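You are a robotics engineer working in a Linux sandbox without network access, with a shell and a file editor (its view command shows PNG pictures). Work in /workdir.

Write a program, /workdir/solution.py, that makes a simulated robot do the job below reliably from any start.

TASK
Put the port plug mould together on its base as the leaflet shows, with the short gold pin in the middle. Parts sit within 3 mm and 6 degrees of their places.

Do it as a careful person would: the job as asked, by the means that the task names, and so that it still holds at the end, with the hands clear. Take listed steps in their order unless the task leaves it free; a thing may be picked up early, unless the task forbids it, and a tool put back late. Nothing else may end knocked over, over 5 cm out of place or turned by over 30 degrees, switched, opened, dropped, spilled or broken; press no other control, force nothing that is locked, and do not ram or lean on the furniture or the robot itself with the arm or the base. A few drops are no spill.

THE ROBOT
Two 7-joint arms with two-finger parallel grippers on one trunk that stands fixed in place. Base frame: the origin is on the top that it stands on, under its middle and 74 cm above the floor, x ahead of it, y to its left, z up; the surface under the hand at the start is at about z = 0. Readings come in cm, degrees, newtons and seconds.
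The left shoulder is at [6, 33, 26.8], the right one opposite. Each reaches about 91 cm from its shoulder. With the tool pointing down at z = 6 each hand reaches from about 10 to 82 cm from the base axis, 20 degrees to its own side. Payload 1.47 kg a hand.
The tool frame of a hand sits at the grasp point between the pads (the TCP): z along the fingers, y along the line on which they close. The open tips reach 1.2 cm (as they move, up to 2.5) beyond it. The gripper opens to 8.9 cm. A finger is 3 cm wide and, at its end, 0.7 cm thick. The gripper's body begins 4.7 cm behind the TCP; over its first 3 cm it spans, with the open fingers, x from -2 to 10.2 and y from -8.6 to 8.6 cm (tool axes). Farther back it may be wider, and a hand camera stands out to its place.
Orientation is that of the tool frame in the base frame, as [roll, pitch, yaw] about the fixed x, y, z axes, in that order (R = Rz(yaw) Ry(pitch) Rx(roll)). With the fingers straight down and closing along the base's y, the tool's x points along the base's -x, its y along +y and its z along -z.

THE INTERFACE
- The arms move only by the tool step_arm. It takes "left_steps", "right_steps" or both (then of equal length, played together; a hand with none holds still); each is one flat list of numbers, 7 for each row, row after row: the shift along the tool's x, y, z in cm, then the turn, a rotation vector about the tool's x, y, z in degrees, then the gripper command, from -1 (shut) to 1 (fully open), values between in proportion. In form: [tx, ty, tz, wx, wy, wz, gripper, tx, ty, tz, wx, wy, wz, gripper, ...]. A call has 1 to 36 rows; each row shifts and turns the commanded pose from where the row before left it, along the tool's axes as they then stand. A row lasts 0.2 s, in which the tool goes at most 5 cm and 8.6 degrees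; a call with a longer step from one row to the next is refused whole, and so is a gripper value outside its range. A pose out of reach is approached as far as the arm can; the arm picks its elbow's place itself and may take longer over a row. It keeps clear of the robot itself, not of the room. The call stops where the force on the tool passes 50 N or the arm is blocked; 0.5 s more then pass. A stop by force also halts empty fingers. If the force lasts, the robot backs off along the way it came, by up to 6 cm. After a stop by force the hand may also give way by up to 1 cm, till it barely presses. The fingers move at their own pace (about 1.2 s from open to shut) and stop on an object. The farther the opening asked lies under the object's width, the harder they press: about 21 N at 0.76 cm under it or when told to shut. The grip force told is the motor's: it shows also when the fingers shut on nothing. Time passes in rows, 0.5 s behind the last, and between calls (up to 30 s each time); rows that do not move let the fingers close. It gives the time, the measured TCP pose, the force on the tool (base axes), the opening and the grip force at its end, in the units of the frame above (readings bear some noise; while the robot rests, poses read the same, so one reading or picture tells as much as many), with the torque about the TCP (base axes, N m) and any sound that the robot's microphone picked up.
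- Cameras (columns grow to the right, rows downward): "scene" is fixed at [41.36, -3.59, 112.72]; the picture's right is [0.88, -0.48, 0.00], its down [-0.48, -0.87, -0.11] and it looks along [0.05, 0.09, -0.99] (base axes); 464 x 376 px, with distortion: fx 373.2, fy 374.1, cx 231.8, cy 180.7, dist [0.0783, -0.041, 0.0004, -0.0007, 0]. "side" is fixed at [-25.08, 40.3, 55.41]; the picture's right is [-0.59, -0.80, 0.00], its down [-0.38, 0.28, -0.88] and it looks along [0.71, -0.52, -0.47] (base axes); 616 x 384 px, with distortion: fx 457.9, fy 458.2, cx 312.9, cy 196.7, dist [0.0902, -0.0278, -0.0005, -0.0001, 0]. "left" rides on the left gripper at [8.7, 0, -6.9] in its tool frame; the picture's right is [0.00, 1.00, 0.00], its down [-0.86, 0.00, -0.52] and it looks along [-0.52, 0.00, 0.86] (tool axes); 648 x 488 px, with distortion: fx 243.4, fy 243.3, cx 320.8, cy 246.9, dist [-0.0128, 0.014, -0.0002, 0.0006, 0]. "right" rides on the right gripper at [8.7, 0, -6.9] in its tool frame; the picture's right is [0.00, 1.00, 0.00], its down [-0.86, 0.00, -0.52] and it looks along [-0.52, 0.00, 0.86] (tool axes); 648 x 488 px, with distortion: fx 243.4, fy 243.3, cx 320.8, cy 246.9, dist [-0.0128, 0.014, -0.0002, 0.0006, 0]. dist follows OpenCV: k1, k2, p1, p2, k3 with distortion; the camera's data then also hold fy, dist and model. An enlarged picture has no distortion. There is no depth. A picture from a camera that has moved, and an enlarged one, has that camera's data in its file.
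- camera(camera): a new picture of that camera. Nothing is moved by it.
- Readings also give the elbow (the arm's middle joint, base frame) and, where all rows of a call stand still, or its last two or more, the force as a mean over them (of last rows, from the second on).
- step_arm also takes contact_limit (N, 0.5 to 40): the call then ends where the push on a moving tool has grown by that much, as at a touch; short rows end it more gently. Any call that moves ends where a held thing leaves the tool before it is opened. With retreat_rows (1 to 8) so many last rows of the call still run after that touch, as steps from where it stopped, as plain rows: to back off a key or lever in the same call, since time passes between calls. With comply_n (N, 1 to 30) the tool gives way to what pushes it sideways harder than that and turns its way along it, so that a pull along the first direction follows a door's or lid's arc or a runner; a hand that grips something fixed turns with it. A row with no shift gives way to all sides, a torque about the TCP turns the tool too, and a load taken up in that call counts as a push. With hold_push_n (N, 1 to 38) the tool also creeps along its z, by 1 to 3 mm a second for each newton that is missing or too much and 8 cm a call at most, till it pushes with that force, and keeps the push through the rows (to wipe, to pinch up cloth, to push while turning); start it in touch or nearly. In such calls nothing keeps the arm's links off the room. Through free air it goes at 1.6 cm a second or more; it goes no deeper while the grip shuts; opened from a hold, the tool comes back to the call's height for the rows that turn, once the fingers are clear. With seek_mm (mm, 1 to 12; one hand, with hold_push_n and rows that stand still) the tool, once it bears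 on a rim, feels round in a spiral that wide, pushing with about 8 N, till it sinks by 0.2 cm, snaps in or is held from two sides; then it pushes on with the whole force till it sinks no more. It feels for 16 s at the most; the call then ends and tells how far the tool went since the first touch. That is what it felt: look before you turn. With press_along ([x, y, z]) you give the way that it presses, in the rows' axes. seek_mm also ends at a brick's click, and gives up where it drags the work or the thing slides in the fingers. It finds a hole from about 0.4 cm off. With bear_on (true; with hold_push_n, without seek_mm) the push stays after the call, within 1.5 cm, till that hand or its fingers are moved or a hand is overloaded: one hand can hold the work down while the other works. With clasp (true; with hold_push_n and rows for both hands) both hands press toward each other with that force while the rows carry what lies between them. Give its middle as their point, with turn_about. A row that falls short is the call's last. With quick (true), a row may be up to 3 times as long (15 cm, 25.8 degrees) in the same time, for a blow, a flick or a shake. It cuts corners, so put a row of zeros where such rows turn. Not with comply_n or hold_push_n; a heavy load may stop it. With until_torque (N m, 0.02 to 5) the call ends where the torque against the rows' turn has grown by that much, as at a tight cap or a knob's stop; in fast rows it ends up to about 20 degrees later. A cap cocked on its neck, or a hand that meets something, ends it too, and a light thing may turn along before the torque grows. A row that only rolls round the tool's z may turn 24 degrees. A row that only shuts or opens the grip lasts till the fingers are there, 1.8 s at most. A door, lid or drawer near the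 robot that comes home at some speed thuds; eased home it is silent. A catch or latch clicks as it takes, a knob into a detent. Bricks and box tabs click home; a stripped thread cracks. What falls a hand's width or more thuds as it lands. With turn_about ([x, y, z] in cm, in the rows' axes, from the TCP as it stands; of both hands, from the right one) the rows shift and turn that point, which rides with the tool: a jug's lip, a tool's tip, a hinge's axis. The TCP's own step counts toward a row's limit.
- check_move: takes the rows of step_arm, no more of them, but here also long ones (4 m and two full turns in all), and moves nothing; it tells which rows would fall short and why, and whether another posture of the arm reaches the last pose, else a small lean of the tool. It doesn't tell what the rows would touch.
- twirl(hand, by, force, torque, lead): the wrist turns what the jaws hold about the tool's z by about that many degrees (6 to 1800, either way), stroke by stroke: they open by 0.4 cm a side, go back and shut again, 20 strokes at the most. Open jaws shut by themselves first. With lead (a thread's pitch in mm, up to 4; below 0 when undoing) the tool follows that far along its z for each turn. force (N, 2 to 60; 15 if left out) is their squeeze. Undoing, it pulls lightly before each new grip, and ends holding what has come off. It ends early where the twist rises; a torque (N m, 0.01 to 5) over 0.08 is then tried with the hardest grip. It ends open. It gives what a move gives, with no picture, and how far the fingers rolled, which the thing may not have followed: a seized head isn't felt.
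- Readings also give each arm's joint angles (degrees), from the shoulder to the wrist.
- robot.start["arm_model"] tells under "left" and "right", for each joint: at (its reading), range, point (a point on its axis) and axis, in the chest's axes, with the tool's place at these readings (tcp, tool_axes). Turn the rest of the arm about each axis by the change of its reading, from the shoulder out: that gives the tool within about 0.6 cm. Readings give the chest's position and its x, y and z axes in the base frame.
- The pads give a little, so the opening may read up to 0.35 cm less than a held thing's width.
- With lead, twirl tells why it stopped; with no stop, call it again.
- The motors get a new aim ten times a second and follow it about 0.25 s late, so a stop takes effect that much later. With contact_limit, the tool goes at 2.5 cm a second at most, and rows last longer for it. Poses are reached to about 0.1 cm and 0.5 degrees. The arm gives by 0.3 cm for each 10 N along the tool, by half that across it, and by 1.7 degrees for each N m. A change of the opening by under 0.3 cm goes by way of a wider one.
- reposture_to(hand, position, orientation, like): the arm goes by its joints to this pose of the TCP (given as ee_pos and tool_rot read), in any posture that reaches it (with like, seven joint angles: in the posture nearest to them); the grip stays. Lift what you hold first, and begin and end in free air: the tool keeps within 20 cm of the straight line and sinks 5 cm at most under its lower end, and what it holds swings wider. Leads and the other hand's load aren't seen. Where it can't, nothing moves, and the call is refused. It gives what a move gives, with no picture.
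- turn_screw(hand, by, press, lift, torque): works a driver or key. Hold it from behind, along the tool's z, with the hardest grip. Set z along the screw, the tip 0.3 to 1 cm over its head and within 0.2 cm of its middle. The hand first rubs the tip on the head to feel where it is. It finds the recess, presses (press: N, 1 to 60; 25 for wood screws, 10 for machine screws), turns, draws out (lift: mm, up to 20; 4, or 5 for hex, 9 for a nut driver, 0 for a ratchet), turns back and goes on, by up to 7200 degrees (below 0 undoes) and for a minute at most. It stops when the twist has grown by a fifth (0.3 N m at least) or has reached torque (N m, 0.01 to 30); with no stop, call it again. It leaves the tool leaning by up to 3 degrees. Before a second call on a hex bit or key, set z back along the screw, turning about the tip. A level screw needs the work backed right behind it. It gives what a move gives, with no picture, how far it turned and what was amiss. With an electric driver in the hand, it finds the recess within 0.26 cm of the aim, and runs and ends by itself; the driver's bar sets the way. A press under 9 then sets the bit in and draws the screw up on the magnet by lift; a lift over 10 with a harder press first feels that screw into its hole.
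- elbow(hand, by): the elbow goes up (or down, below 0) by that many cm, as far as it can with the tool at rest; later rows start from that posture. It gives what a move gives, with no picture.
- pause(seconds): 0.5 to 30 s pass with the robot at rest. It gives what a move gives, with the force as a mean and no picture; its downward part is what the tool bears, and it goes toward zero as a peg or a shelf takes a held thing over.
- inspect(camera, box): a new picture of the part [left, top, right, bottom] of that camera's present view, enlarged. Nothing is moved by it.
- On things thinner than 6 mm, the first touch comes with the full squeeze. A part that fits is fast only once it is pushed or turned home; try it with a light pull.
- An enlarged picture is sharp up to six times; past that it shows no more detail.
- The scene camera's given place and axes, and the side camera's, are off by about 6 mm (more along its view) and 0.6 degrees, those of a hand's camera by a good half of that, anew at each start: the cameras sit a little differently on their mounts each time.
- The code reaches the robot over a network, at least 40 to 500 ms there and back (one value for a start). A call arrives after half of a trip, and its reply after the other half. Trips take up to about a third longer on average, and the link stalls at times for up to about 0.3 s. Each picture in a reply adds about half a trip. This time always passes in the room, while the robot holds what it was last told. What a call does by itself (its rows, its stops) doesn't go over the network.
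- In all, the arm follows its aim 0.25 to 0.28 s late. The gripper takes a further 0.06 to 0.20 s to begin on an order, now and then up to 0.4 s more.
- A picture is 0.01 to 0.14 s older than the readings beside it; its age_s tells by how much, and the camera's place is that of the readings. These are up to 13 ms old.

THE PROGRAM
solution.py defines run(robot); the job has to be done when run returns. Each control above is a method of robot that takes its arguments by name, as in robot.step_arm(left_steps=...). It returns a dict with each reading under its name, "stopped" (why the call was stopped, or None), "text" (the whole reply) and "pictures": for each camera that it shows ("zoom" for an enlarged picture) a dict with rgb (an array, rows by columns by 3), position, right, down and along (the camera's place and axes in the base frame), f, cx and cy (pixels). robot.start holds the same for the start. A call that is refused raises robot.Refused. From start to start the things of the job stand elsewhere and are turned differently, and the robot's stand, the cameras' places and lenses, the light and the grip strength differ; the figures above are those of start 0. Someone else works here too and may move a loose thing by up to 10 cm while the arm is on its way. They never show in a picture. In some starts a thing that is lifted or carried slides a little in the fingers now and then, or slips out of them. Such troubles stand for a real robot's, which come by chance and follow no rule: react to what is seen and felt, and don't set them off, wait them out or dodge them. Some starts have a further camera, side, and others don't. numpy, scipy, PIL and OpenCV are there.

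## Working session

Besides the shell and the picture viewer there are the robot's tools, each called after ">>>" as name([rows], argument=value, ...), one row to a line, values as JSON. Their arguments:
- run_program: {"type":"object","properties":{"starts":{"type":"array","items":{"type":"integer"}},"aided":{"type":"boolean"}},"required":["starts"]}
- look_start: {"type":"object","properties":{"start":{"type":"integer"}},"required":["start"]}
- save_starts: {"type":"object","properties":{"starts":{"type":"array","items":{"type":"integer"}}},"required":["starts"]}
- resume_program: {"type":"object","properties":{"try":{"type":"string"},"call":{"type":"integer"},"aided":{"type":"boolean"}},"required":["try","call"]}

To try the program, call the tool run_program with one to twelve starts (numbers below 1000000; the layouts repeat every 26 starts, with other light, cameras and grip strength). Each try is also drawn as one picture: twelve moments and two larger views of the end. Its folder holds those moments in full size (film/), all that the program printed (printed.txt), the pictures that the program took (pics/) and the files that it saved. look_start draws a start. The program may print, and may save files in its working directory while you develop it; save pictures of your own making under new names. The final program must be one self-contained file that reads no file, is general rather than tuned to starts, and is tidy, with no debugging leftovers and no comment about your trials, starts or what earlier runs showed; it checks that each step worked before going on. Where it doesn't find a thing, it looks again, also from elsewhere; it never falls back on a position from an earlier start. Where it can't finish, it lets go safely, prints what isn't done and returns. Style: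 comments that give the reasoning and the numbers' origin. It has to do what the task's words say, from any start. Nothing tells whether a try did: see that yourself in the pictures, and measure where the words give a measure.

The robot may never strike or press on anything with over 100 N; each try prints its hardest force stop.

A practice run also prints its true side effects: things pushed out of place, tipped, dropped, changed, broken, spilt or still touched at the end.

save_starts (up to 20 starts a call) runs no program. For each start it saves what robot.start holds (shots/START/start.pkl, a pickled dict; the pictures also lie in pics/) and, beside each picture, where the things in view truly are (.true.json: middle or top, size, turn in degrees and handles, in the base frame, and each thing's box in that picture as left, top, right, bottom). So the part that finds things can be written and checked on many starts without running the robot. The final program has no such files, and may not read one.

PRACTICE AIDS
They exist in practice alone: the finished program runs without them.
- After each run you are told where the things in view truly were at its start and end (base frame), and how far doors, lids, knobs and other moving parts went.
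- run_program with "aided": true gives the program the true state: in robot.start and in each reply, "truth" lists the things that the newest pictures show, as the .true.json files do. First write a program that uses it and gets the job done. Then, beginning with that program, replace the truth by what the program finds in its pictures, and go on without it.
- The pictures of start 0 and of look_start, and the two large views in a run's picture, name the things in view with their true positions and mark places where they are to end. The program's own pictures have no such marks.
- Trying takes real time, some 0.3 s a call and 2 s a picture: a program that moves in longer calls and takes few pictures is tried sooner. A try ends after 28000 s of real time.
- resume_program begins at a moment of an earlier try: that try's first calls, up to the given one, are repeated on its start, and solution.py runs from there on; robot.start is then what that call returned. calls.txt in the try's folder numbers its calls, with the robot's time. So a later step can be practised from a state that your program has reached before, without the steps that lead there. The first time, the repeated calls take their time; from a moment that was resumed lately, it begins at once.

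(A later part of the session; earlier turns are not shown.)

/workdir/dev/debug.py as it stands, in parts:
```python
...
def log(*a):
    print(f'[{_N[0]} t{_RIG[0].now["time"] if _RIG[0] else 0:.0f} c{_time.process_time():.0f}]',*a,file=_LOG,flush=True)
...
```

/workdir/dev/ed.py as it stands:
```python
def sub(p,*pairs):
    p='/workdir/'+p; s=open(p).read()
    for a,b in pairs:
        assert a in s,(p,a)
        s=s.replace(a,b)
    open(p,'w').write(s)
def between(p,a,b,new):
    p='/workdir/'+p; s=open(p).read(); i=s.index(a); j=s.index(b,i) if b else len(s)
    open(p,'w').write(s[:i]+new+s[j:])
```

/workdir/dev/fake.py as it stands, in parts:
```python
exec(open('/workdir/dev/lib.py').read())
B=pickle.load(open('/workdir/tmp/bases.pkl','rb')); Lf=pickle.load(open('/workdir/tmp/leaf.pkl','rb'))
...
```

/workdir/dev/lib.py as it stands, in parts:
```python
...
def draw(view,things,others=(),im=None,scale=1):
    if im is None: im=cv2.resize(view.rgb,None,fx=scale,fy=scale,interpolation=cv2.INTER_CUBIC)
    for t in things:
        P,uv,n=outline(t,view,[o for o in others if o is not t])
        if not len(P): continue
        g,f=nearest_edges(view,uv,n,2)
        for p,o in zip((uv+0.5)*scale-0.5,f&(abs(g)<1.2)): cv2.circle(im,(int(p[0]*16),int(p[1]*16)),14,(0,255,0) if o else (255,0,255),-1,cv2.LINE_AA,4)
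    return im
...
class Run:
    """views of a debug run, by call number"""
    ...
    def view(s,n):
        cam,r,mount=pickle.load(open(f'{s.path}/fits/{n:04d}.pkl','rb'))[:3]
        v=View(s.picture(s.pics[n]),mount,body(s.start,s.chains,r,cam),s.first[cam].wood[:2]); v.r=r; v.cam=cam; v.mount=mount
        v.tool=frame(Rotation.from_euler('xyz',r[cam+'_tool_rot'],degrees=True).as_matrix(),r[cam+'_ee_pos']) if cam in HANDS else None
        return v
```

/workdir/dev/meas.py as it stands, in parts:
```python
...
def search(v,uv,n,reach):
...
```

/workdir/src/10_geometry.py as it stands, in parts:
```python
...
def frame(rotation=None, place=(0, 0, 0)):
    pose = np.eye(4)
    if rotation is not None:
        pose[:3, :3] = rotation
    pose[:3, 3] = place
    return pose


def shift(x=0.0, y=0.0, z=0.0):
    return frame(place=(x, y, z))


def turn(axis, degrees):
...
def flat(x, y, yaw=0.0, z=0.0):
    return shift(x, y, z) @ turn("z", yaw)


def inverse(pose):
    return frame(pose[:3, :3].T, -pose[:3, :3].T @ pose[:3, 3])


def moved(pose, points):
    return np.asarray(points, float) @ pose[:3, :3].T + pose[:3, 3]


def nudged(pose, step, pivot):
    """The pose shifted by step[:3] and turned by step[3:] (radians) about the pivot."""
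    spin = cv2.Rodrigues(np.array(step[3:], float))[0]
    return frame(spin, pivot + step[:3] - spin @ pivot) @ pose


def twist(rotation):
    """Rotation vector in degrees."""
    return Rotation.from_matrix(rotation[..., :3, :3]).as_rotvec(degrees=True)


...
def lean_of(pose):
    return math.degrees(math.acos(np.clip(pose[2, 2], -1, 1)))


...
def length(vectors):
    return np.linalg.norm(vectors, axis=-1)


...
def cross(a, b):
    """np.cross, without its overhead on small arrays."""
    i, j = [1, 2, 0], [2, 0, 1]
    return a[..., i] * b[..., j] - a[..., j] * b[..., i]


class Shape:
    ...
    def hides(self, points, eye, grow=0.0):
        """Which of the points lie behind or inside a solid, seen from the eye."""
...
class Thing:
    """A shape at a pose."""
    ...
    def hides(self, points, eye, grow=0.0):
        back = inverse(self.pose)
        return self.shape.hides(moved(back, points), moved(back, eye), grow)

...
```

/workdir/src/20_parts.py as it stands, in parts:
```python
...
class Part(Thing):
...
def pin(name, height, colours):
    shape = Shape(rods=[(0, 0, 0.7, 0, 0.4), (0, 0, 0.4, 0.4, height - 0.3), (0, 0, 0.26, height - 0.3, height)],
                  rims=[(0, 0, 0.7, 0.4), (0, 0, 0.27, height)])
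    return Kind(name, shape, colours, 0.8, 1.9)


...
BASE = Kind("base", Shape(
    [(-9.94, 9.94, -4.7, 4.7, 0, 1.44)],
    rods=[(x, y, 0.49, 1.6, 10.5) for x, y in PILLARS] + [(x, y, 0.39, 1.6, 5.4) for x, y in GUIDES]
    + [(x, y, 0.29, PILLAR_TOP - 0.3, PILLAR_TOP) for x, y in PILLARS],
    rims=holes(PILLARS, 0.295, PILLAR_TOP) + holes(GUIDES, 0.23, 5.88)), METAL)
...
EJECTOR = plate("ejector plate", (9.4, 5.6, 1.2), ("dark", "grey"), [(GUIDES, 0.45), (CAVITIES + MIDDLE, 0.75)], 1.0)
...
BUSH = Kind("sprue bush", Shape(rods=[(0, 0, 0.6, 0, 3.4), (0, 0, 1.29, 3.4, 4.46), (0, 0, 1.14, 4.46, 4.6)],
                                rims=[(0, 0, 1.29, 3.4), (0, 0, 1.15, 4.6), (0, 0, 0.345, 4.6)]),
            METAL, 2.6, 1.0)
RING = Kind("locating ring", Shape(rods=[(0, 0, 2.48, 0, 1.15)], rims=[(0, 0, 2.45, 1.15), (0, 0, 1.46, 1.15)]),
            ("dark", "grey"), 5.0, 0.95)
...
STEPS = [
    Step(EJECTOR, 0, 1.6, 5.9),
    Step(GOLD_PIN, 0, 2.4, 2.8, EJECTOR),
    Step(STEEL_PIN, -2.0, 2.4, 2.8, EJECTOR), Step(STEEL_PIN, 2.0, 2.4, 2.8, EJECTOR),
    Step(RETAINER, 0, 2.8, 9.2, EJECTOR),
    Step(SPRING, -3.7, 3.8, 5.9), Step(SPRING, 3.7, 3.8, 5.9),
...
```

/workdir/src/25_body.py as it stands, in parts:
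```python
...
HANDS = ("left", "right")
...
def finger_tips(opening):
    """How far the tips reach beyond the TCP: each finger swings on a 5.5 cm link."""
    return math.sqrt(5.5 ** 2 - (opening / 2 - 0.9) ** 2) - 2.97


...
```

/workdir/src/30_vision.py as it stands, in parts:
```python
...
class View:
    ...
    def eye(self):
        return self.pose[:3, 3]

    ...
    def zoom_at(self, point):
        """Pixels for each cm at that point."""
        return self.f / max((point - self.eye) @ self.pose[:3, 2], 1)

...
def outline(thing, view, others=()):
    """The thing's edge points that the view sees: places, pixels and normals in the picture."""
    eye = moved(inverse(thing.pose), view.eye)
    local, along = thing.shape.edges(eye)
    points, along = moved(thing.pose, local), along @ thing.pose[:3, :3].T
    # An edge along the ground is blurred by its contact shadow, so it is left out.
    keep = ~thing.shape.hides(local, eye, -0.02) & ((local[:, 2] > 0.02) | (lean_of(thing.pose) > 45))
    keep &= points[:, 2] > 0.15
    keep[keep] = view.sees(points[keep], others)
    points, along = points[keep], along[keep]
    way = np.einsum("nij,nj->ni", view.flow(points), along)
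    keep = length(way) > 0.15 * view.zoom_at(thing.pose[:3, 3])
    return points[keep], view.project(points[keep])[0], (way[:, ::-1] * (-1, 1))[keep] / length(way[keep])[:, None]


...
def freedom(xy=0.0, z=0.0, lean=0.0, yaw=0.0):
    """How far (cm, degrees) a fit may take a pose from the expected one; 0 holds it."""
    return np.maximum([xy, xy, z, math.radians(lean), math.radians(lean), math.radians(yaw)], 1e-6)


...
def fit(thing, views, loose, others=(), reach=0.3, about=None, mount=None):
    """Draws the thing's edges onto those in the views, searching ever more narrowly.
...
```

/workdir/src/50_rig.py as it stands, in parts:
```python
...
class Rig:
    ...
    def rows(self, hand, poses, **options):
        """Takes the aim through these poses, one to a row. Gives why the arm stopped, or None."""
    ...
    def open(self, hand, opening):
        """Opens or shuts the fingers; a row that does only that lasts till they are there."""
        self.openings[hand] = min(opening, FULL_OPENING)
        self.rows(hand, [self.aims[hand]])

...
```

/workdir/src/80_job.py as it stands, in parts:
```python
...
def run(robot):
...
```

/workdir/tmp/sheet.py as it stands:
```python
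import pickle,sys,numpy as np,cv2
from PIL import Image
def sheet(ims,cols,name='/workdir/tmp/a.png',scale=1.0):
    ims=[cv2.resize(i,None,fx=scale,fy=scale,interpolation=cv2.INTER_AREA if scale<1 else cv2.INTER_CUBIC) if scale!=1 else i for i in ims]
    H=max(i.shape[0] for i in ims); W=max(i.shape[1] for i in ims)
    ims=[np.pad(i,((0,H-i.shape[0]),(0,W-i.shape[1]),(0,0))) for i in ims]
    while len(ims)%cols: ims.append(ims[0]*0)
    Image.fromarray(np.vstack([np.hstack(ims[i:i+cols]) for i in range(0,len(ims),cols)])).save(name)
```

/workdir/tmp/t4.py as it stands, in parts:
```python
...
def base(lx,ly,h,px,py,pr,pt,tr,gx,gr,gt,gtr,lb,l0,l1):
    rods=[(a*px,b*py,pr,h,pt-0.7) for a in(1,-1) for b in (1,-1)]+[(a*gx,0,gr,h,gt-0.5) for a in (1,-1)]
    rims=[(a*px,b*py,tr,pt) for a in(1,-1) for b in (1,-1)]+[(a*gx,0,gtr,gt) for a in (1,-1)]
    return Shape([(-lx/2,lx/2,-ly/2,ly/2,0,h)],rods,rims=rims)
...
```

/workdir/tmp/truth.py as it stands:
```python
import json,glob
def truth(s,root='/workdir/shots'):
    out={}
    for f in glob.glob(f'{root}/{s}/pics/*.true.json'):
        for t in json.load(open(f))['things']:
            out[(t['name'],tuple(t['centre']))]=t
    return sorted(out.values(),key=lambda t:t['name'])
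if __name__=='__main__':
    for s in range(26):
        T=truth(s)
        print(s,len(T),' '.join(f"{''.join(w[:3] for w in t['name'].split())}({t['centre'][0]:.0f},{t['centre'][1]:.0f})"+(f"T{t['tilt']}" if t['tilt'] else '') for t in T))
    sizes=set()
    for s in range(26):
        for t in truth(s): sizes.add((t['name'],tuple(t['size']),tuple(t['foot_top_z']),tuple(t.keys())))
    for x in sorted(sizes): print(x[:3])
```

View /workdir/tmp/a.png

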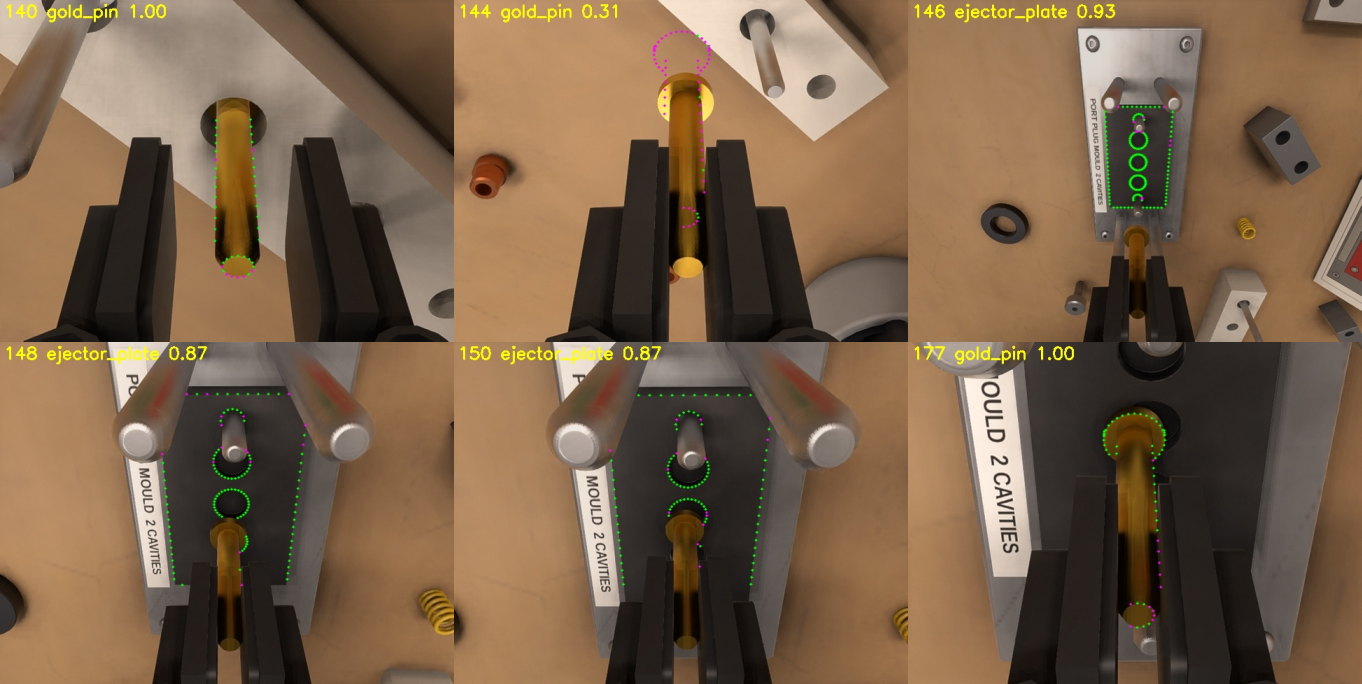

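```bash
cd /workdir; export OMP_NUM_THREADS=1; cat > tmp/held.py <<'EOF'
exec(open('/workdir/dev/lib.py').read())
import re
KINDS={s.kind.name:s.kind for s in STEPS}
def takes(run):
    """(kind, pregrip view number, pose there, later view numbers)"""
    out=[]; last=None; cur=None
    for l in open(f'{run.path}/log.txt'):
        m=re.match(r'\[(\d+) .*?\] fit (\S+) \[(\d+)\] \(([-\d.]+),([-\d.]+),([-\d.]+) yaw([-\d.]+) lean([-\d.]+)',l)
        if m: last=m
        if '] gripped ' in l:
            k=KINDS[last[2].replace('_',' ')]
            cur=[k,int(last[3]),flat(float(last[4]),float(last[5]),float(last[7]),float(last[6])),[]]
            if float(last[8])<10: out.append(cur)
        if '] hold [' in l: cur[3].append(int(re.match(r'\[(\d+)',l)[1]))
    return out
def rv(run,n):
    v=run.view(n); 
    return v
EOF
cat > tmp/t30.py <<'EOF'
exec(open('/workdir/tmp/held.py').read())
r=Run('014_start0'); ims=[]; seen=set()
for k,n0,pose,ns in takes(r):
    print(k.name,n0,ns)
    if k not in seen:
        seen.add(k); ims.append(r.view(ns[0]).rgb)
sheet(ims,4,scale=0.62)
for s in (9,10,16,18,20):
    print(s,[(k.name,n0,ns) for k,n0,pose,ns in takes(Run(f'014_start{s}'))])
EOF
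python3 tmp/t30.py
```

```text
cover plate 68 [72, 74, 78]
ejector plate 110 [114, 116, 118, 120]
gold pin 140 [144, 146, 148, 150, 164, 177]
ejector pin 202 [206, 208, 210, 212]
ejector pin 237 [241, 243, 245, 247, 261, 274, 287, 299, 301, 303]
retainer plate 328 [332, 334, 336, 338]
spring 357 [361, 363, 365, 367, 402, 404, 406]
spring 424 [428, 430, 432, 434]
spacer block 452 [456, 458, 460, 462]
spacer block 480 [484, 486, 488, 490]
core plate 509 [513, 515, 517, 519]
core insert 538 [542, 544, 546, 548]
core insert 568 [572, 574, 576, 578]
cavity plate 597 [601, 603, 605, 607]
cover plate 625 [629, 632, 634, 636]
sprue bush 657 [661, 663, 665, 667]
locating ring 685 [689, 691, 693, 695]
9 [('ejector plate', 78, [82, 86, 89]), ('ejector plate', 104, [108, 110, 112, 114]), ('gold pin', 133, [137, 139, 142, 144, 146]), ('ejector pin', 162, [166, 168, 170, 172]), ('ejector pin', 208, [212, 214, 216, 222, 224, 230, 232, 238, 246]), ('ejector pin', 265, [269, 271, 273, 279, 281, 287, 289, 295, 304]), ('ejector pin', 323, [327, 329, 331, 337, 339, 345, 347, 354, 362])]
10 [('ejector plate', 70, [74, 83, 88]), ('ejector plate', 102, [106, 108, 110, 112, 131, 148, 169]), ('gold pin', 190, [194, 196, 198, 200, 219, 236, 257])]
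16 [('ejector plate', 92, [96, 98, 101, 103, 105, 124, 141, 162]), ('gold pin', 184, [188, 190, 193, 195, 197, 216, 233, 254]), ('ejector pin', 274, [278, 280, 282, 284]), ('ejector pin', 302, [306, 308, 310, 312]), ('retainer plate', 328, [332, 334, 336, 338, 357, 378, 391, 404, 417, 428, 430, 432, 446, 459, 472, 483, 485, 487, 501, 513])]
18 [('ejector plate', 76, [80, 82, 84, 86]), ('gold pin', 115, [119, 121, 124, 126, 128]), ('spacer block', 399, [403, 405, 423])]
20 [('ejector plate', 82, [86, 88, 90, 92, 111, 128, 149]), ('gold pin', 175, [179, 181, 183, 185, 204, 221, 242, 256, 269, 282, 294, 296, 298, 312, 325, 338, 350, 352, 354, 368, 381, 394, 406, 411]), ('gold pin', 430, [434, 436, 438, 440, 454, 467, 480, 492, 494, 496, 510, 523, 536]), ('ejector pin', 555, [559, 561, 563, 565]), ('ejector pin', 587, [591, 593, 595, 597, 611, 624, 637, 649, 651, 653, 667, 680, 693, 705, 707, 709, 723, 736, 749, 761, 769]), ('ejector pin', 802, [806, 808, 810, 812, 826])]
```

View /workdir/tmp/a.png

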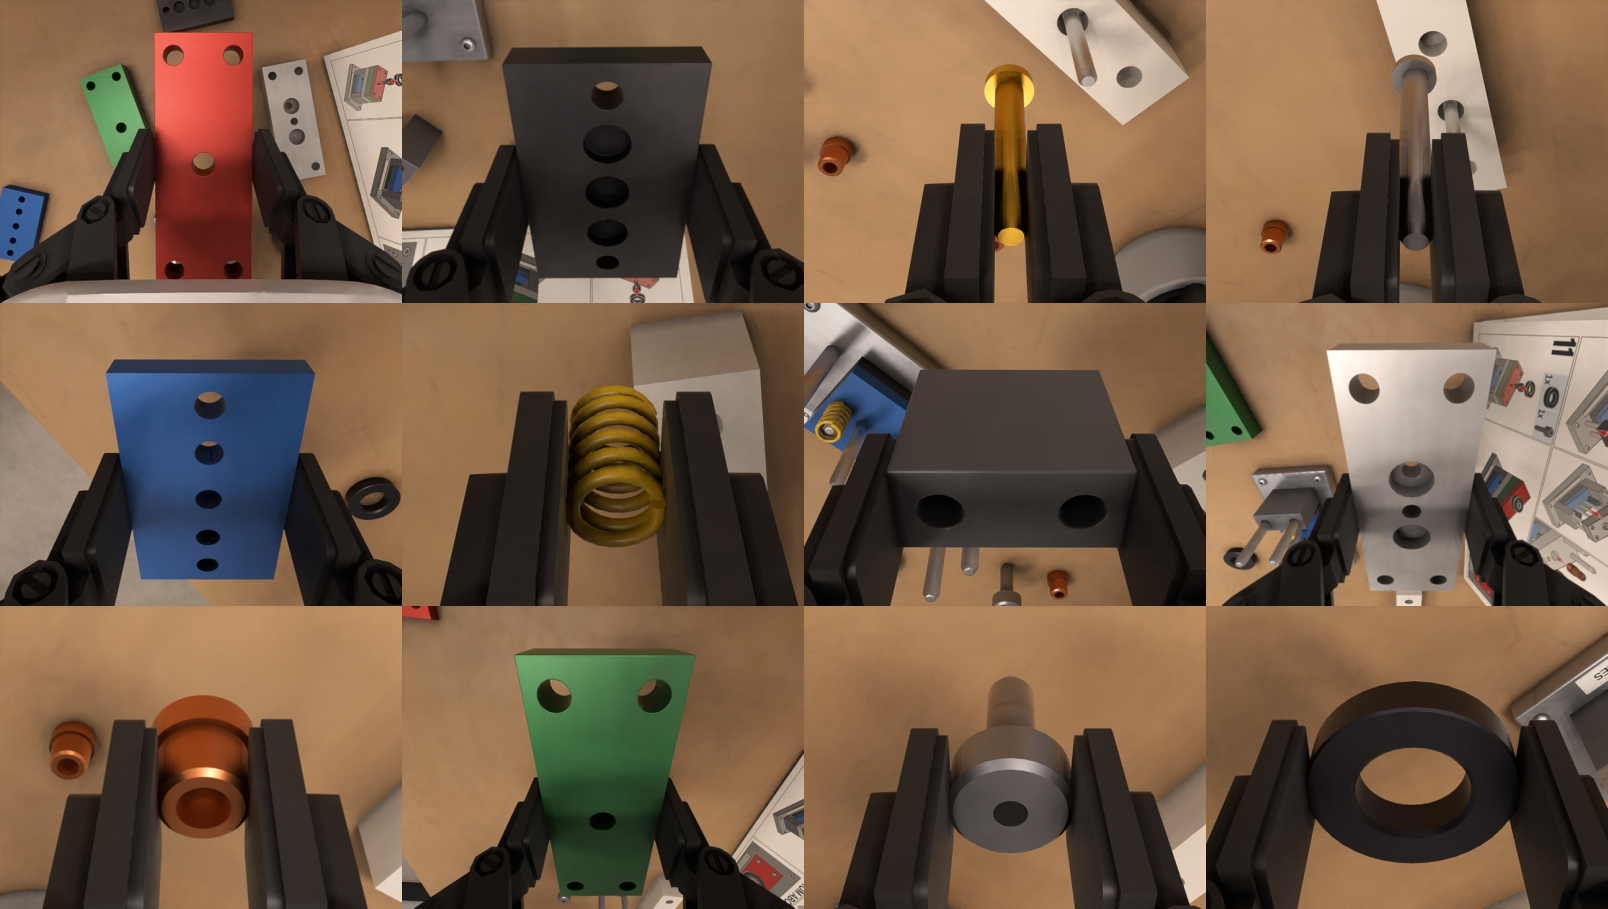

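```bash
cd /workdir; export OMP_NUM_THREADS=1; cp -r src src_bak2; cat > tmp/e1.py <<'EOF'
exec(open('/workdir/dev/ed.py').read())
sub('src/30_vision.py',('''    # An edge along the ground is blurred by its contact shadow, so it is left out.
    keep = ~thing.shape.hides(local, eye, -0.02) & ((local[:, 2] > 0.02) | (lean_of(thing.pose) > 45))
    keep &= points[:, 2] > 0.15
''','''    keep = ~thing.shape.hides(local, eye, -0.02) & (points[:, 2] > 0.15)
    # An edge along the table or the base is blurred by its contact shadow, so it is left out.
    if thing.pose[2, 3] < 2 and lean_of(thing.pose) < 45:
        keep &= local[:, 2] > 0.02
'''))
sub('src/20_parts.py',('rims=[(0, 0, 0.7, 0.4), (0, 0, 0.27, height)])','rims=[(0, 0, 0.7, 0), (0, 0, 0.7, 0.4), (0, 0, 0.27, height)])'),
('rims=[(0, 0, 1.29, 3.4), ','rims=[(0, 0, 0.6, 0.2), (0, 0, 1.29, 3.4), '),
('rims=[(0, 0, 2.45, 1.15), ','rims=[(0, 0, 2.45, 0), (0, 0, 2.45, 1.15), '))
EOF
python3 tmp/e1.py
cat >> tmp/held.py <<'EOF'
def held_fit(part,view,width,loose,start=(0,0,0)):
    tool=view.tool
    grip=moved(tool,(0,0,finger_tips(width)-part.kind.bite/2))
    y=tool[:3,1]; x=np.cross(y,(0,0,1)); x/=length(x)
    pads=frame(np.column_stack([x,y,np.cross(x,y)]),grip)
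    pose=pads@shift(start[0],0,start[1])@turn('y',start[2])@inverse(pads)@part.pose
    loose=np.array(loose,float); loose[3:]=np.radians(loose[3:])
    return fit(Thing(part.shape,pose),[view],loose,(),0.2,about=pads),pads
EOF
cat > tmp/t31.py <<'EOF'
exec(open('/workdir/tmp/held.py').read())
r=Run(sys.argv[1]); ims=[]
for k,n0,pose,ns in takes(r):
    if len(sys.argv)>2 and not re.search(sys.argv[2],k.name): continue
    hold=inverse(r.view(n0).tool)@pose; hold[1,3]=0
    for n in ns[:4]:
        v=r.view(n); part=Part(k,v.tool@hold)
        f,pads=held_fit(part,v,k.width,(0.04,0.12,0.04,1,1.5,0.7))
        d=inverse(pads)@f.pose@inverse(part.pose)@pads
        foot=pads[:3,:3].T@(f.pose-part.pose)[:3,3]
        print(k.name,n,'zoom',round(v.zoom_at(part.middle)),'pads',d[:3,3].round(2),twist(d).round(1),'foot',foot.round(2),f'{f.share:.2f} n{f.count}')
        if n==ns[0]: ims.append(draw(v,[Thing(k.shape,f.pose)]))
sheet(ims[:12],4,scale=0.62)
EOF
python3 tmp/t31.py 014_start0
```

```text
cover plate 72 zoom 27 pads [ 0.   -0.08 -0.01] [-0.   0.1 -0. ] foot [ 0.   -0.08 -0.02] 0.91 n150
cover plate 74 zoom 27 pads [-0.02 -0.24  0.01] [-0.3  0.4  0.1] foot [-0.03 -0.25  0.01] 0.94 n157
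cover plate 78 zoom 27 pads [ 0.   -0.12 -0.01] [-0.1  0.1  0.1] foot [-0.   -0.12 -0.01] 0.94 n156
ejector plate 114 zoom 46 pads [-0.01 -0.03 -0.03] [-0.1  0.  -0.2] foot [-0.02 -0.03 -0.03] 0.99 n203
ejector plate 116 zoom 29 pads [-0.01  0.08 -0.02] [-0.1 -0.1 -0.1] foot [-0.01  0.08 -0.02] 0.98 n203
ejector plate 118 zoom 24 pads [-0.    0.09 -0.01] [-0.1 -0.2 -0.2] foot [-0.    0.09 -0.01] 0.92 n203
ejector plate 120 zoom 22 pads [-0.02  0.08 -0.01] [-0.1 -0.2 -0.1] foot [-0.01  0.07 -0.01] 0.84 n203
gold pin 144 zoom 67 pads [ 0.01 -0.1   0.  ] [-0.  -0.7  0. ] foot [ 0.06 -0.1   0.  ] 0.97 n71
gold pin 146 zoom 30 pads [-0.01 -0.07 -0.01] [-0.2  0.8 -0. ] foot [-0.07 -0.08 -0.01] 0.79 n73
gold pin 148 zoom 43 pads [-0.01 -0.07 -0.01] [-0.3  0.3 -0. ] foot [-0.03 -0.09 -0.01] 0.82 n72
gold pin 150 zoom 45 pads [-0.01 -0.09 -0.01] [-0.3  0.2 -0. ] foot [-0.03 -0.11 -0.01] 0.79 n73
ejector pin 206 zoom 62 pads [ 0.   -0.08  0.  ] [-0.1 -0.1  0. ] foot [ 0.02 -0.09  0.  ] 0.88 n77
ejector pin 208 zoom 33 pads [ 0.   -0.06  0.  ] [-0.  -0.2  0. ] foot [ 0.02 -0.06  0.  ] 0.84 n75
ejector pin 210 zoom 48 pads [ 0.01 -0.09  0.01] [ 0.  -0.1  0. ] foot [ 0.02 -0.09  0.01] 0.89 n75
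ejector pin 212 zoom 49 pads [ 0.01 -0.08  0.01] [0.2 0.1 0. ] foot [-0.01 -0.06  0.01] 0.78 n76
ejector pin 241 zoom 61 pads [-0.01 -0.1  -0.01] [ 0.2  0.3 -0. ] foot [-0.03 -0.08 -0.01] 0.94 n80
ejector pin 243 zoom 28 pads [-0.01 -0.06 -0.01] [-0.2  0.7 -0. ] foot [-0.09 -0.08 -0.01] 0.75 n77
ejector pin 245 zoom 36 pads [-0.01 -0.06 -0.01] [-0.1  0.5 -0. ] foot [-0.07 -0.07 -0.01] 0.56 n77
ejector pin 247 zoom 36 pads [-0.02 -0.06 -0.02] [-0.1  0.5 -0. ] foot [-0.07 -0.08 -0.02] 0.55 n77
retainer plate 332 zoom 45 pads [ 0.03 -0.11  0.01] [-0.1  0.1 -0.2] foot [ 0.03 -0.11  0.01] 0.99 n163
retainer plate 334 zoom 30 pads [-0.02 -0.09 -0.01] [-0.  -0.  -0.1] foot [-0.02 -0.09 -0.01] 0.99 n154
retainer plate 336 zoom 41 pads [-0.02 -0.12 -0.02] [-0.1  0.  -0.1] foot [-0.02 -0.12 -0.02] 0.99 n163
retainer plate 338 zoom 41 pads [-0.01 -0.1  -0.01] [-0.1  0.1 -0.1] foot [-0.01 -0.1  -0.01] 1.00 n163
spring 361 zoom 98 pads [-0.01 -0.05 -0.01] [ 0.1 -0.3 -0. ] foot [-0.   -0.05 -0.01] 0.83 n71
spring 363 zoom 38 pads [-0.   -0.09 -0.  ] [ 0.  -0.2  0. ] foot [ 0.   -0.09 -0.  ] 0.76 n79
spring 365 zoom 29 pads [-0.01 -0.06 -0.01] [-0.   0.1 -0. ] foot [-0.01 -0.06 -0.01] 0.51 n71
spring 367 zoom 27 pads [-0.   -0.09 -0.  ] [-0.  -0.1  0. ] foot [-0.   -0.09 -0.  ] 0.63 n79
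spring 428 zoom 94 pads [-0.    0.02 -0.  ] [ 0.  -0.3  0. ] foot [ 0.    0.02 -0.  ] 0.68 n69
spring 430 zoom 29 pads [0.   0.05 0.  ] [-0.1  0.1  0. ] foot [-0.    0.05  0.  ] 0.39 n75
spring 432 zoom 25 pads [0.   0.03 0.  ] [-0.   0.3  0. ] foot [-0.01  0.03 -0.  ] 0.36 n70
spring 434 zoom 24 pads [0.   0.08 0.  ] [ 0.  -0.1  0. ] foot [0.   0.08 0.  ] 0.38 n81
spacer block 456 zoom 57 pads [ 0.02 -0.1   0.02] [-0.1  0.  -0.1] foot [ 0.02 -0.11  0.02] 1.00 n88
spacer block 458 zoom 40 pads [-0.02 -0.07 -0.03] [-0.1  0.7 -0. ] foot [-0.07 -0.08 -0.03] 0.98 n87
spacer block 460 zoom 40 pads [-0.02 -0.07 -0.01] [ 0. -0. -0.] foot [-0.02 -0.06 -0.01] 0.99 n87
spacer block 462 zoom 38 pads [-0.02 -0.1  -0.03] [-0.1  0.7 -0. ] foot [-0.07 -0.11 -0.03] 0.92 n88
spacer block 484 zoom 57 pads [-0.02  0.05 -0.03] [ 0.1 -0.  -0. ] foot [-0.02  0.06 -0.03] 1.00 n88
spacer block 486 zoom 35 pads [ 0.02  0.07 -0.01] [ 0.2 -0.1 -0.1] foot [ 0.03  0.08 -0.01] 1.00 n88
spacer block 488 zoom 36 pads [0.03 0.1  0.  ] [ 0.2  0.1 -0.1] foot [0.02 0.11 0.  ] 1.00 n98
spacer block 490 zoom 37 pads [0.04 0.08 0.04] [ 0.2  0.3 -0. ] foot [0.02 0.09 0.04] 0.99 n86
core plate 513 zoom 30 pads [-0.03  0.07 -0.09] [-0.   0.  -0.2] foot [-0.03  0.07 -0.09] 0.99 n237
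core plate 515 zoom 27 pads [-0.01  0.07 -0.1 ] [-0.   0.1 -0.2] foot [-0.01  0.07 -0.1 ] 0.96 n237
core plate 517 zoom 27 pads [-0.02  0.03 -0.06] [ 0.   0.  -0.2] foot [-0.02  0.03 -0.06] 0.97 n238
core plate 519 zoom 27 pads [ 0.03  0.06 -0.06] [-0.   0.  -0.2] foot [ 0.03  0.06 -0.06] 0.99 n237
core insert 542 zoom 90 pads [-0.02  0.05 -0.01] [-0. -0.  0.] foot [-0.02  0.05 -0.01] 0.90 n62
core insert 544 zoom 36 pads [-0.01  0.07 -0.01] [-0.1  0.1  0. ] foot [-0.01  0.06 -0.01] 0.85 n60
core insert 546 zoom 42 pads [-0.01  0.05 -0.01] [-0.   0.1  0. ] foot [-0.02  0.05 -0.01] 0.94 n62
core insert 548 zoom 40 pads [-0.02  0.04 -0.01] [-0. -0.  0.] foot [-0.02  0.04 -0.01] 0.81 n62
core insert 572 zoom 89 pads [ 0.   -0.01  0.01] [ 0.   0.1 -0. ] foot [ 0.   -0.    0.01] 0.91 n65
core insert 574 zoom 29 pads [0.03 0.05 0.03] [-0.   0.3 -0. ] foot [0.02 0.05 0.03] 0.92 n59
core insert 576 zoom 32 pads [0.03 0.04 0.03] [-0.   0.3 -0. ] foot [0.02 0.04 0.03] 0.87 n61
core insert 578 zoom 31 pads [0.02 0.07 0.03] [-0.   0.2 -0. ] foot [0.02 0.07 0.03] 0.78 n60
cavity plate 601 zoom 30 pads [-0.01 -0.11 -0.03] [-0.2  0.1 -0. ] foot [-0.01 -0.12 -0.03] 0.97 n199
cavity plate 603 zoom 28 pads [ 0.04 -0.09 -0.01] [-0.1  0.1 -0. ] foot [ 0.04 -0.09 -0.01] 0.98 n192
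cavity plate 605 zoom 27 pads [ 0.01 -0.1   0.01] [-0.1  0.1 -0.1] foot [ 0.01 -0.1   0.01] 0.98 n199
cavity plate 607 zoom 27 pads [-0.01 -0.11 -0.  ] [-0.   0.1 -0. ] foot [-0.01 -0.12 -0.  ] 0.97 n199
cover plate 629 zoom 27 pads [ 0.02 -0.13 -0.02] [-0.2  0.4  0. ] foot [ 0.01 -0.13 -0.02] 0.95 n158
cover plate 632 zoom 27 pads [-0.01 -0.13 -0.03] [-0.2  0.3  0.1] foot [-0.01 -0.13 -0.03] 0.93 n158
cover plate 634 zoom 27 pads [ 0.01 -0.13 -0.02] [-0.2  0.3  0.1] foot [ 0.   -0.13 -0.02] 0.95 n157
cover plate 636 zoom 27 pads [ 0.01 -0.11 -0.01] [-0.2  0.4  0.1] foot [-0.   -0.11 -0.01] 0.96 n157
sprue bush 661 zoom 69 pads [-0.01 -0.04 -0.01] [ 0.6 -0.5 -0. ] foot [ 0.03  0.01 -0.01] 0.86 n91
sprue bush 663 zoom 28 pads [-0.01 -0.06 -0.01] [ 0.6 -0.2  0. ] foot [ 0.   -0.02 -0.01] 0.81 n89
sprue bush 665 zoom 32 pads [-0.   -0.04 -0.01] [0.5 0.2 0. ] foot [-0.01 -0.   -0.01] 0.85 n91
sprue bush 667 zoom 31 pads [-0.   -0.06 -0.01] [ 0.5 -0.   0. ] foot [-0.   -0.03 -0.01] 0.81 n91
locating ring 689 zoom 67 pads [ 0.   -0.07 -0.01] [-0.  1.  0.] foot [-0.01 -0.07 -0.01] 0.90 n71
locating ring 691 zoom 30 pads [ 0.01 -0.07  0.  ] [0.  0.8 0. ] foot [ 0.   -0.07  0.  ] 0.75 n71
locating ring 693 zoom 60 pads [ 0.02 -0.07  0.01] [-0.   0.9  0. ] foot [ 0.01 -0.07  0.01] 0.85 n71
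locating ring 695 zoom 63 pads [ 0.01 -0.08 -0.  ] [-0.1  0.9  0. ] foot [-0.   -0.08 -0.  ] 0.99 n71
```

View /workdir/tmp/a.png

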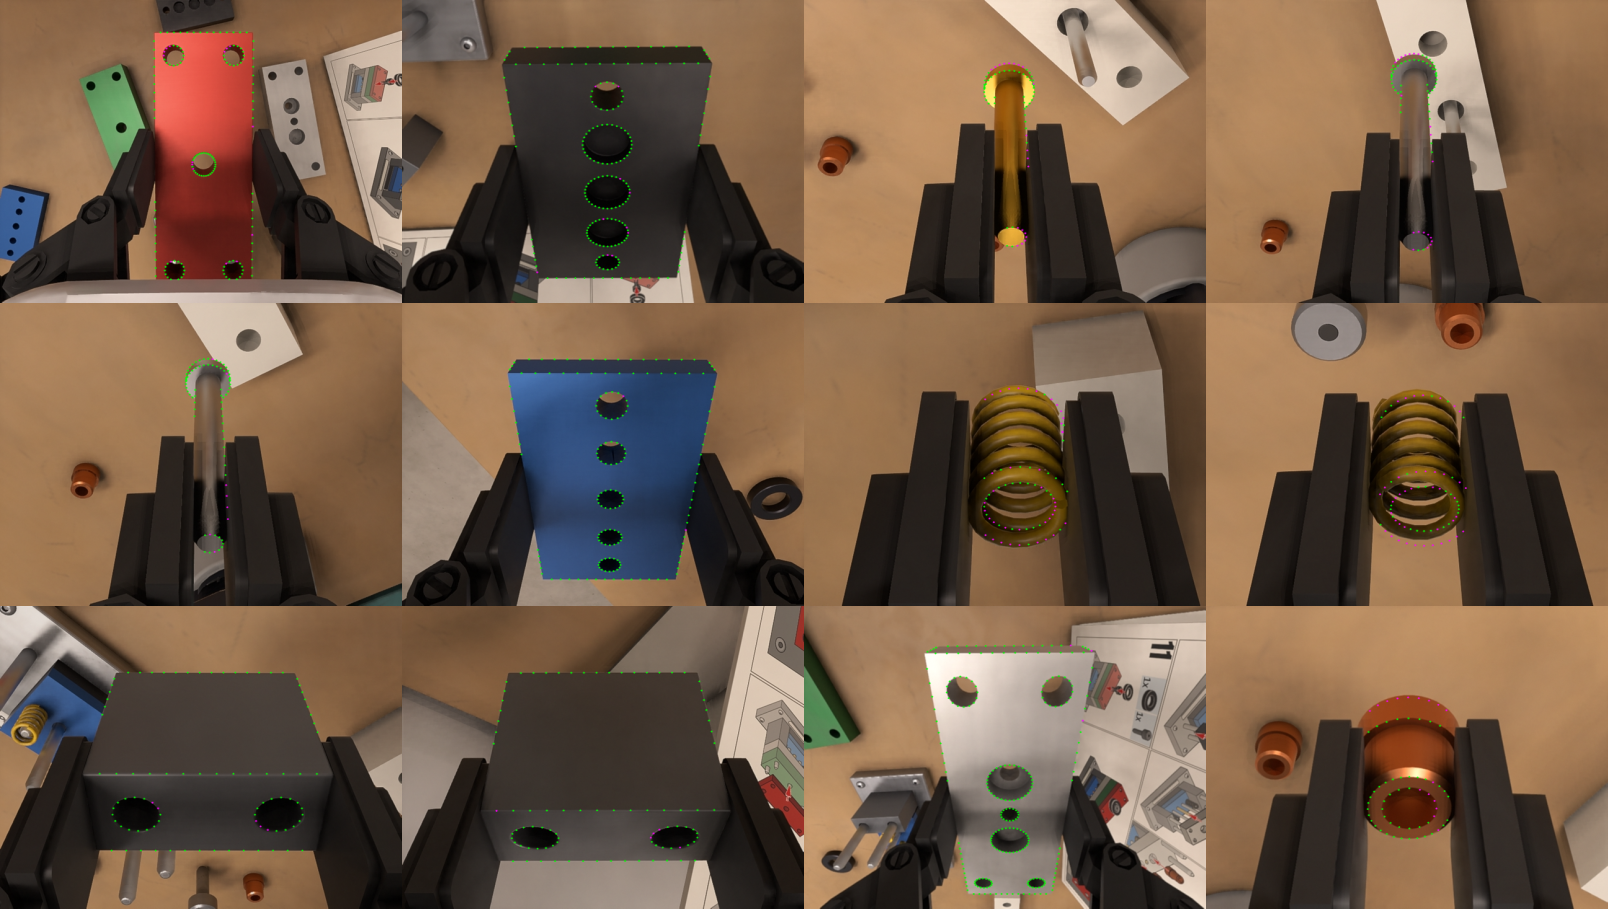

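```bash
cd /workdir; export OMP_NUM_THREADS=1; cat > tmp/t32.py <<'EOF'
exec(open('/workdir/tmp/held.py').read())
for s in (0,9,16,18):
    r=Run(f'014_start{s}'); L={h:[] for h in HANDS}
    for n,f in r.pics.items():
        cam,rd,mount=pickle.load(open(f'{r.path}/fits/{n:04d}.pkl','rb'))[:3]
        if cam not in HANDS: continue
        p=json.load(open(f[:-3]+'json'))
        told=frame(Rotation.from_matrix(np.column_stack([p["right"], p["down"], p["along"]])).as_matrix(), p["position"])
        T=frame(Rotation.from_euler('xyz',rd[cam+'_tool_rot'],degrees=True).as_matrix(),rd[cam+'_ee_pos'])
        l=inverse(T)@told; L[cam].append(np.r_[l[:3,3],twist(l)]); m=mount
        if n>100: L['m'+cam]=mount
    for h in HANDS:
        a=np.array(L[h]); rd=r.start
        T=frame(Rotation.from_euler('xyz',rd[h+'_tool_rot'],degrees=True).as_matrix(),rd[h+'_ee_pos'])
        l=inverse(T)@r.first[h].told
        print(s,h,'median',np.median(a,0),'sd',a.std(0),'\n   start',np.r_[l[:3,3],twist(l)], 'mount', L.get('m'+h,np.eye(4))[:3,3])
print(json.load(open(r.path+'/pics/000_left.json')))
EOF
python3 tmp/t32.py
```

```text
0 left median [  8.71   -0.067  -6.893 -24.352 -24.448  87.571] sd [0.066 0.078 0.03  0.113 0.063 0.065] 
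   start [  8.62    0.09   -6.91  -24.447 -24.305  87.549] mount [-0.239  0.273  0.639]
0 right median [  8.624   0.03   -6.92  -24.359 -24.408  87.551] sd [0.024 0.038 0.03  0.047 0.048 0.041] 
   start [  8.72   -0.015  -6.92  -24.44  -24.394  87.602] mount [ 0.     0.286 -0.382]
9 left median [  8.706  -0.052  -6.88  -24.228 -24.346  87.604] sd [0.054 0.078 0.029 0.093 0.115 0.1  ] 
   start [  8.65    0.06   -6.89  -24.625 -24.408  87.552] mount [-0.395  0.259  0.259]
9 right median [  8.653   0.032  -6.907 -24.305 -24.396  87.645] sd [0.034 0.069 0.017 0.104 0.085 0.127] 
   start [  8.72   -0.06   -6.92  -24.617 -24.395  87.566] mount [0. 0. 0.]
16 left median [  8.672  -0.005  -6.901 -24.378 -24.405  87.573] sd [0.089 0.072 0.035 0.127 0.065 0.095] 
   start [  8.61    0.04   -6.88  -24.476 -24.4    87.536] mount [ 0.018  0.247 -0.805]
16 right median [  8.619  -0.019  -6.93  -24.365 -24.373  87.606] sd [0.046 0.014 0.018 0.023 0.034 0.079] 
   start [  8.75   -0.01   -6.94  -24.457 -24.39   87.567] mount [0. 0. 0.]
18 left median [  8.688   0.03   -6.873 -24.352 -24.397  87.549] sd [0.087 0.092 0.042 0.163 0.104 0.081] 
   start [  8.57   -0.09   -6.86  -24.458 -24.325  87.579] mount [ 0.093 -0.02   0.364]
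18 right median [  8.694  -0.068  -6.94  -24.355 -24.373  87.586] sd [0.05  0.061 0.029 0.087 0.098 0.041] 
   start [  8.7     0.08   -6.91  -24.462 -24.317  87.586] mount [0. 0. 0.]
{'position': [30.73, 50.53, 37.94], 'right': [-0.0004, 1.0, 0.0014], 'down': [0.856, -0.0004, 0.5169], 'along': [0.5169, 0.0014, -0.856], 'f': 243.4, 'cx': 320.8, 'cy': 246.9, 'fy': 243.3, 'dist': [-0.0128, 0.014, -0.0002, 0.0006, 0], 'model': 'radial', 'age_s': 0.039}
```

```bash
cd /workdir; export OMP_NUM_THREADS=1; cat > tmp/t33.py <<'EOF'
exec(open('/workdir/tmp/held.py').read())
LENS=frame(Rotation.from_rotvec([-24.4,-24.4,87.58],degrees=True).as_matrix(),(8.7,0,-6.9))
for name in ('014_start20','014_start16','014_start0'):
    r=Run(name); off=None; rows=[]; grp=0
    for l in open(r.path+'/log.txt'):
        m=re.match(r'\[(\d+) .*?\] rows .*? off \[(.*?)\] \[(.*?)\] F \[(.*?)\]',l)
        if m: off=np.array(m[2].split(),float); offr=np.array(m[3].split(),float); bad='stopped' in l or np.abs(eval('['+m[4]+']')).max()>2
        if '] swing' in l: off=None; grp+=1
        m=re.match(r'\[(\d+) .*?\] fit base \[(\d+)\] \(([-\d.]+),([-\d.]+),([-\d.]+) yaw([-\d.]+)',l)
        if m: base=flat(float(m[3]),float(m[4]),float(m[6]),float(m[5]))
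        m=re.match(r'\[(\d+) .*?\] hold \[',l)
        if m and off is not None and not bad:
            n=int(m[1]); v=r.view(n)
            if length(v.tool[:2,3]-base[:2,3])>7 or v.tool[2,3]>16: continue
            f=fit(Thing(EJECTOR.shape,base@shift(z=1.6)),[v],freedom(xy=0.3,z=0.001,yaw=0.3),[Thing(BASE.shape,base)],0.2)
            if f.share<0.6 or f.count<40: continue
            told=(v.told@inverse(LENS))
            at=f.pose[:3,3]
            # where the plate would seem to be, had the pose been taken from: told, readings, aim
            rd=v.tool; aim=nudged(rd,np.r_[-off,-np.radians(offr)],rd[:3,3])
            rows.append([grp,n,*at[:2],*moved(rd@inverse(told),at)[:2],*moved(aim@inverse(told),at)[:2]])
    a=np.array(rows); res=[]
    for g in set(a[:,0]):
        b=a[a[:,0]==g]
        if len(b)>2: res.append((b[:,2:]-b[:,2:].mean(0))*np.sqrt(len(b)/(len(b)-1)))
    if res: res=np.vstack(res); print(name,len(res),'scatter told',res[:,:2].std(0),'readings',res[:,2:4].std(0),'aim',res[:,4:].std(0))
    print(a[:14].round(2))
EOF
python3 tmp/t33.py
```

```text
014_start20 5 scatter told [0.019 0.014] readings [0.008 0.017] aim [0.116 0.101]
[[ 21.   183.    34.75  14.01  34.77  14.16  34.73  14.32]
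 [ 21.   185.    34.72  13.99  34.79  14.13  34.83  14.19]
 [ 21.   204.    34.75  14.02  34.78  14.17  34.6   14.22]
 [ 21.   221.    34.76  14.01  34.77  14.15  34.9   14.04]
 [ 21.   242.    34.76  14.    34.78  14.13  34.81  14.16]
 [ 22.   296.    34.73  14.    34.78  14.13  34.83  14.26]
 [ 22.   298.    34.76  14.01  34.78  14.13  34.76  14.17]
 [ 23.   352.    34.76  13.99  34.78  14.13  34.89  14.05]
 [ 23.   354.    34.75  13.99  34.77  14.13  34.93  14.1 ]
 [ 27.   438.    34.75  13.99  34.77  14.13  34.82  14.08]
 [ 27.   440.    34.73  13.99  34.76  14.11  34.68  14.1 ]
 [ 28.   494.    34.72  13.96  34.77  14.14  34.8   14.12]
 [ 28.   496.    34.75  14.01  34.77  14.11  34.77  14.13]]
014_start16 4 scatter told [0.042 0.028] readings [0.026 0.028] aim [0.06  0.094]
[[ 26.   197.    34.71  14.28  34.59  14.19  34.66  14.18]
 [ 26.   216.    34.69  14.26  34.6   14.16  34.63  14.14]
 [ 26.   233.    34.7   14.27  34.59  14.2   34.64  14.29]
 [ 26.   254.    34.62  14.22  34.54  14.14  34.52  14.07]
 [ 28.   282.    34.62  14.24  34.55  14.14  34.59  14.13]
 [ 28.   284.    34.64  14.25  34.52  14.18  34.56  14.15]]
[[ 26.   148.    49.47   0.66  49.47   0.57  49.45   0.53]
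 [ 26.   150.    49.48   0.65  49.47   0.54  49.42   0.63]
 [ 28.   210.    49.48   0.66  49.5    0.56  49.52   0.52]
 [ 30.   245.    49.48   0.67  49.48   0.59  49.47   0.61]
 [ 30.   247.    49.46   0.67  49.47   0.57  49.45   0.6 ]
 [ 31.   301.    49.49   0.66  49.48   0.56  49.52   0.57]
 [ 31.   303.    49.52   0.67  49.52   0.56  49.55   0.56]]
```

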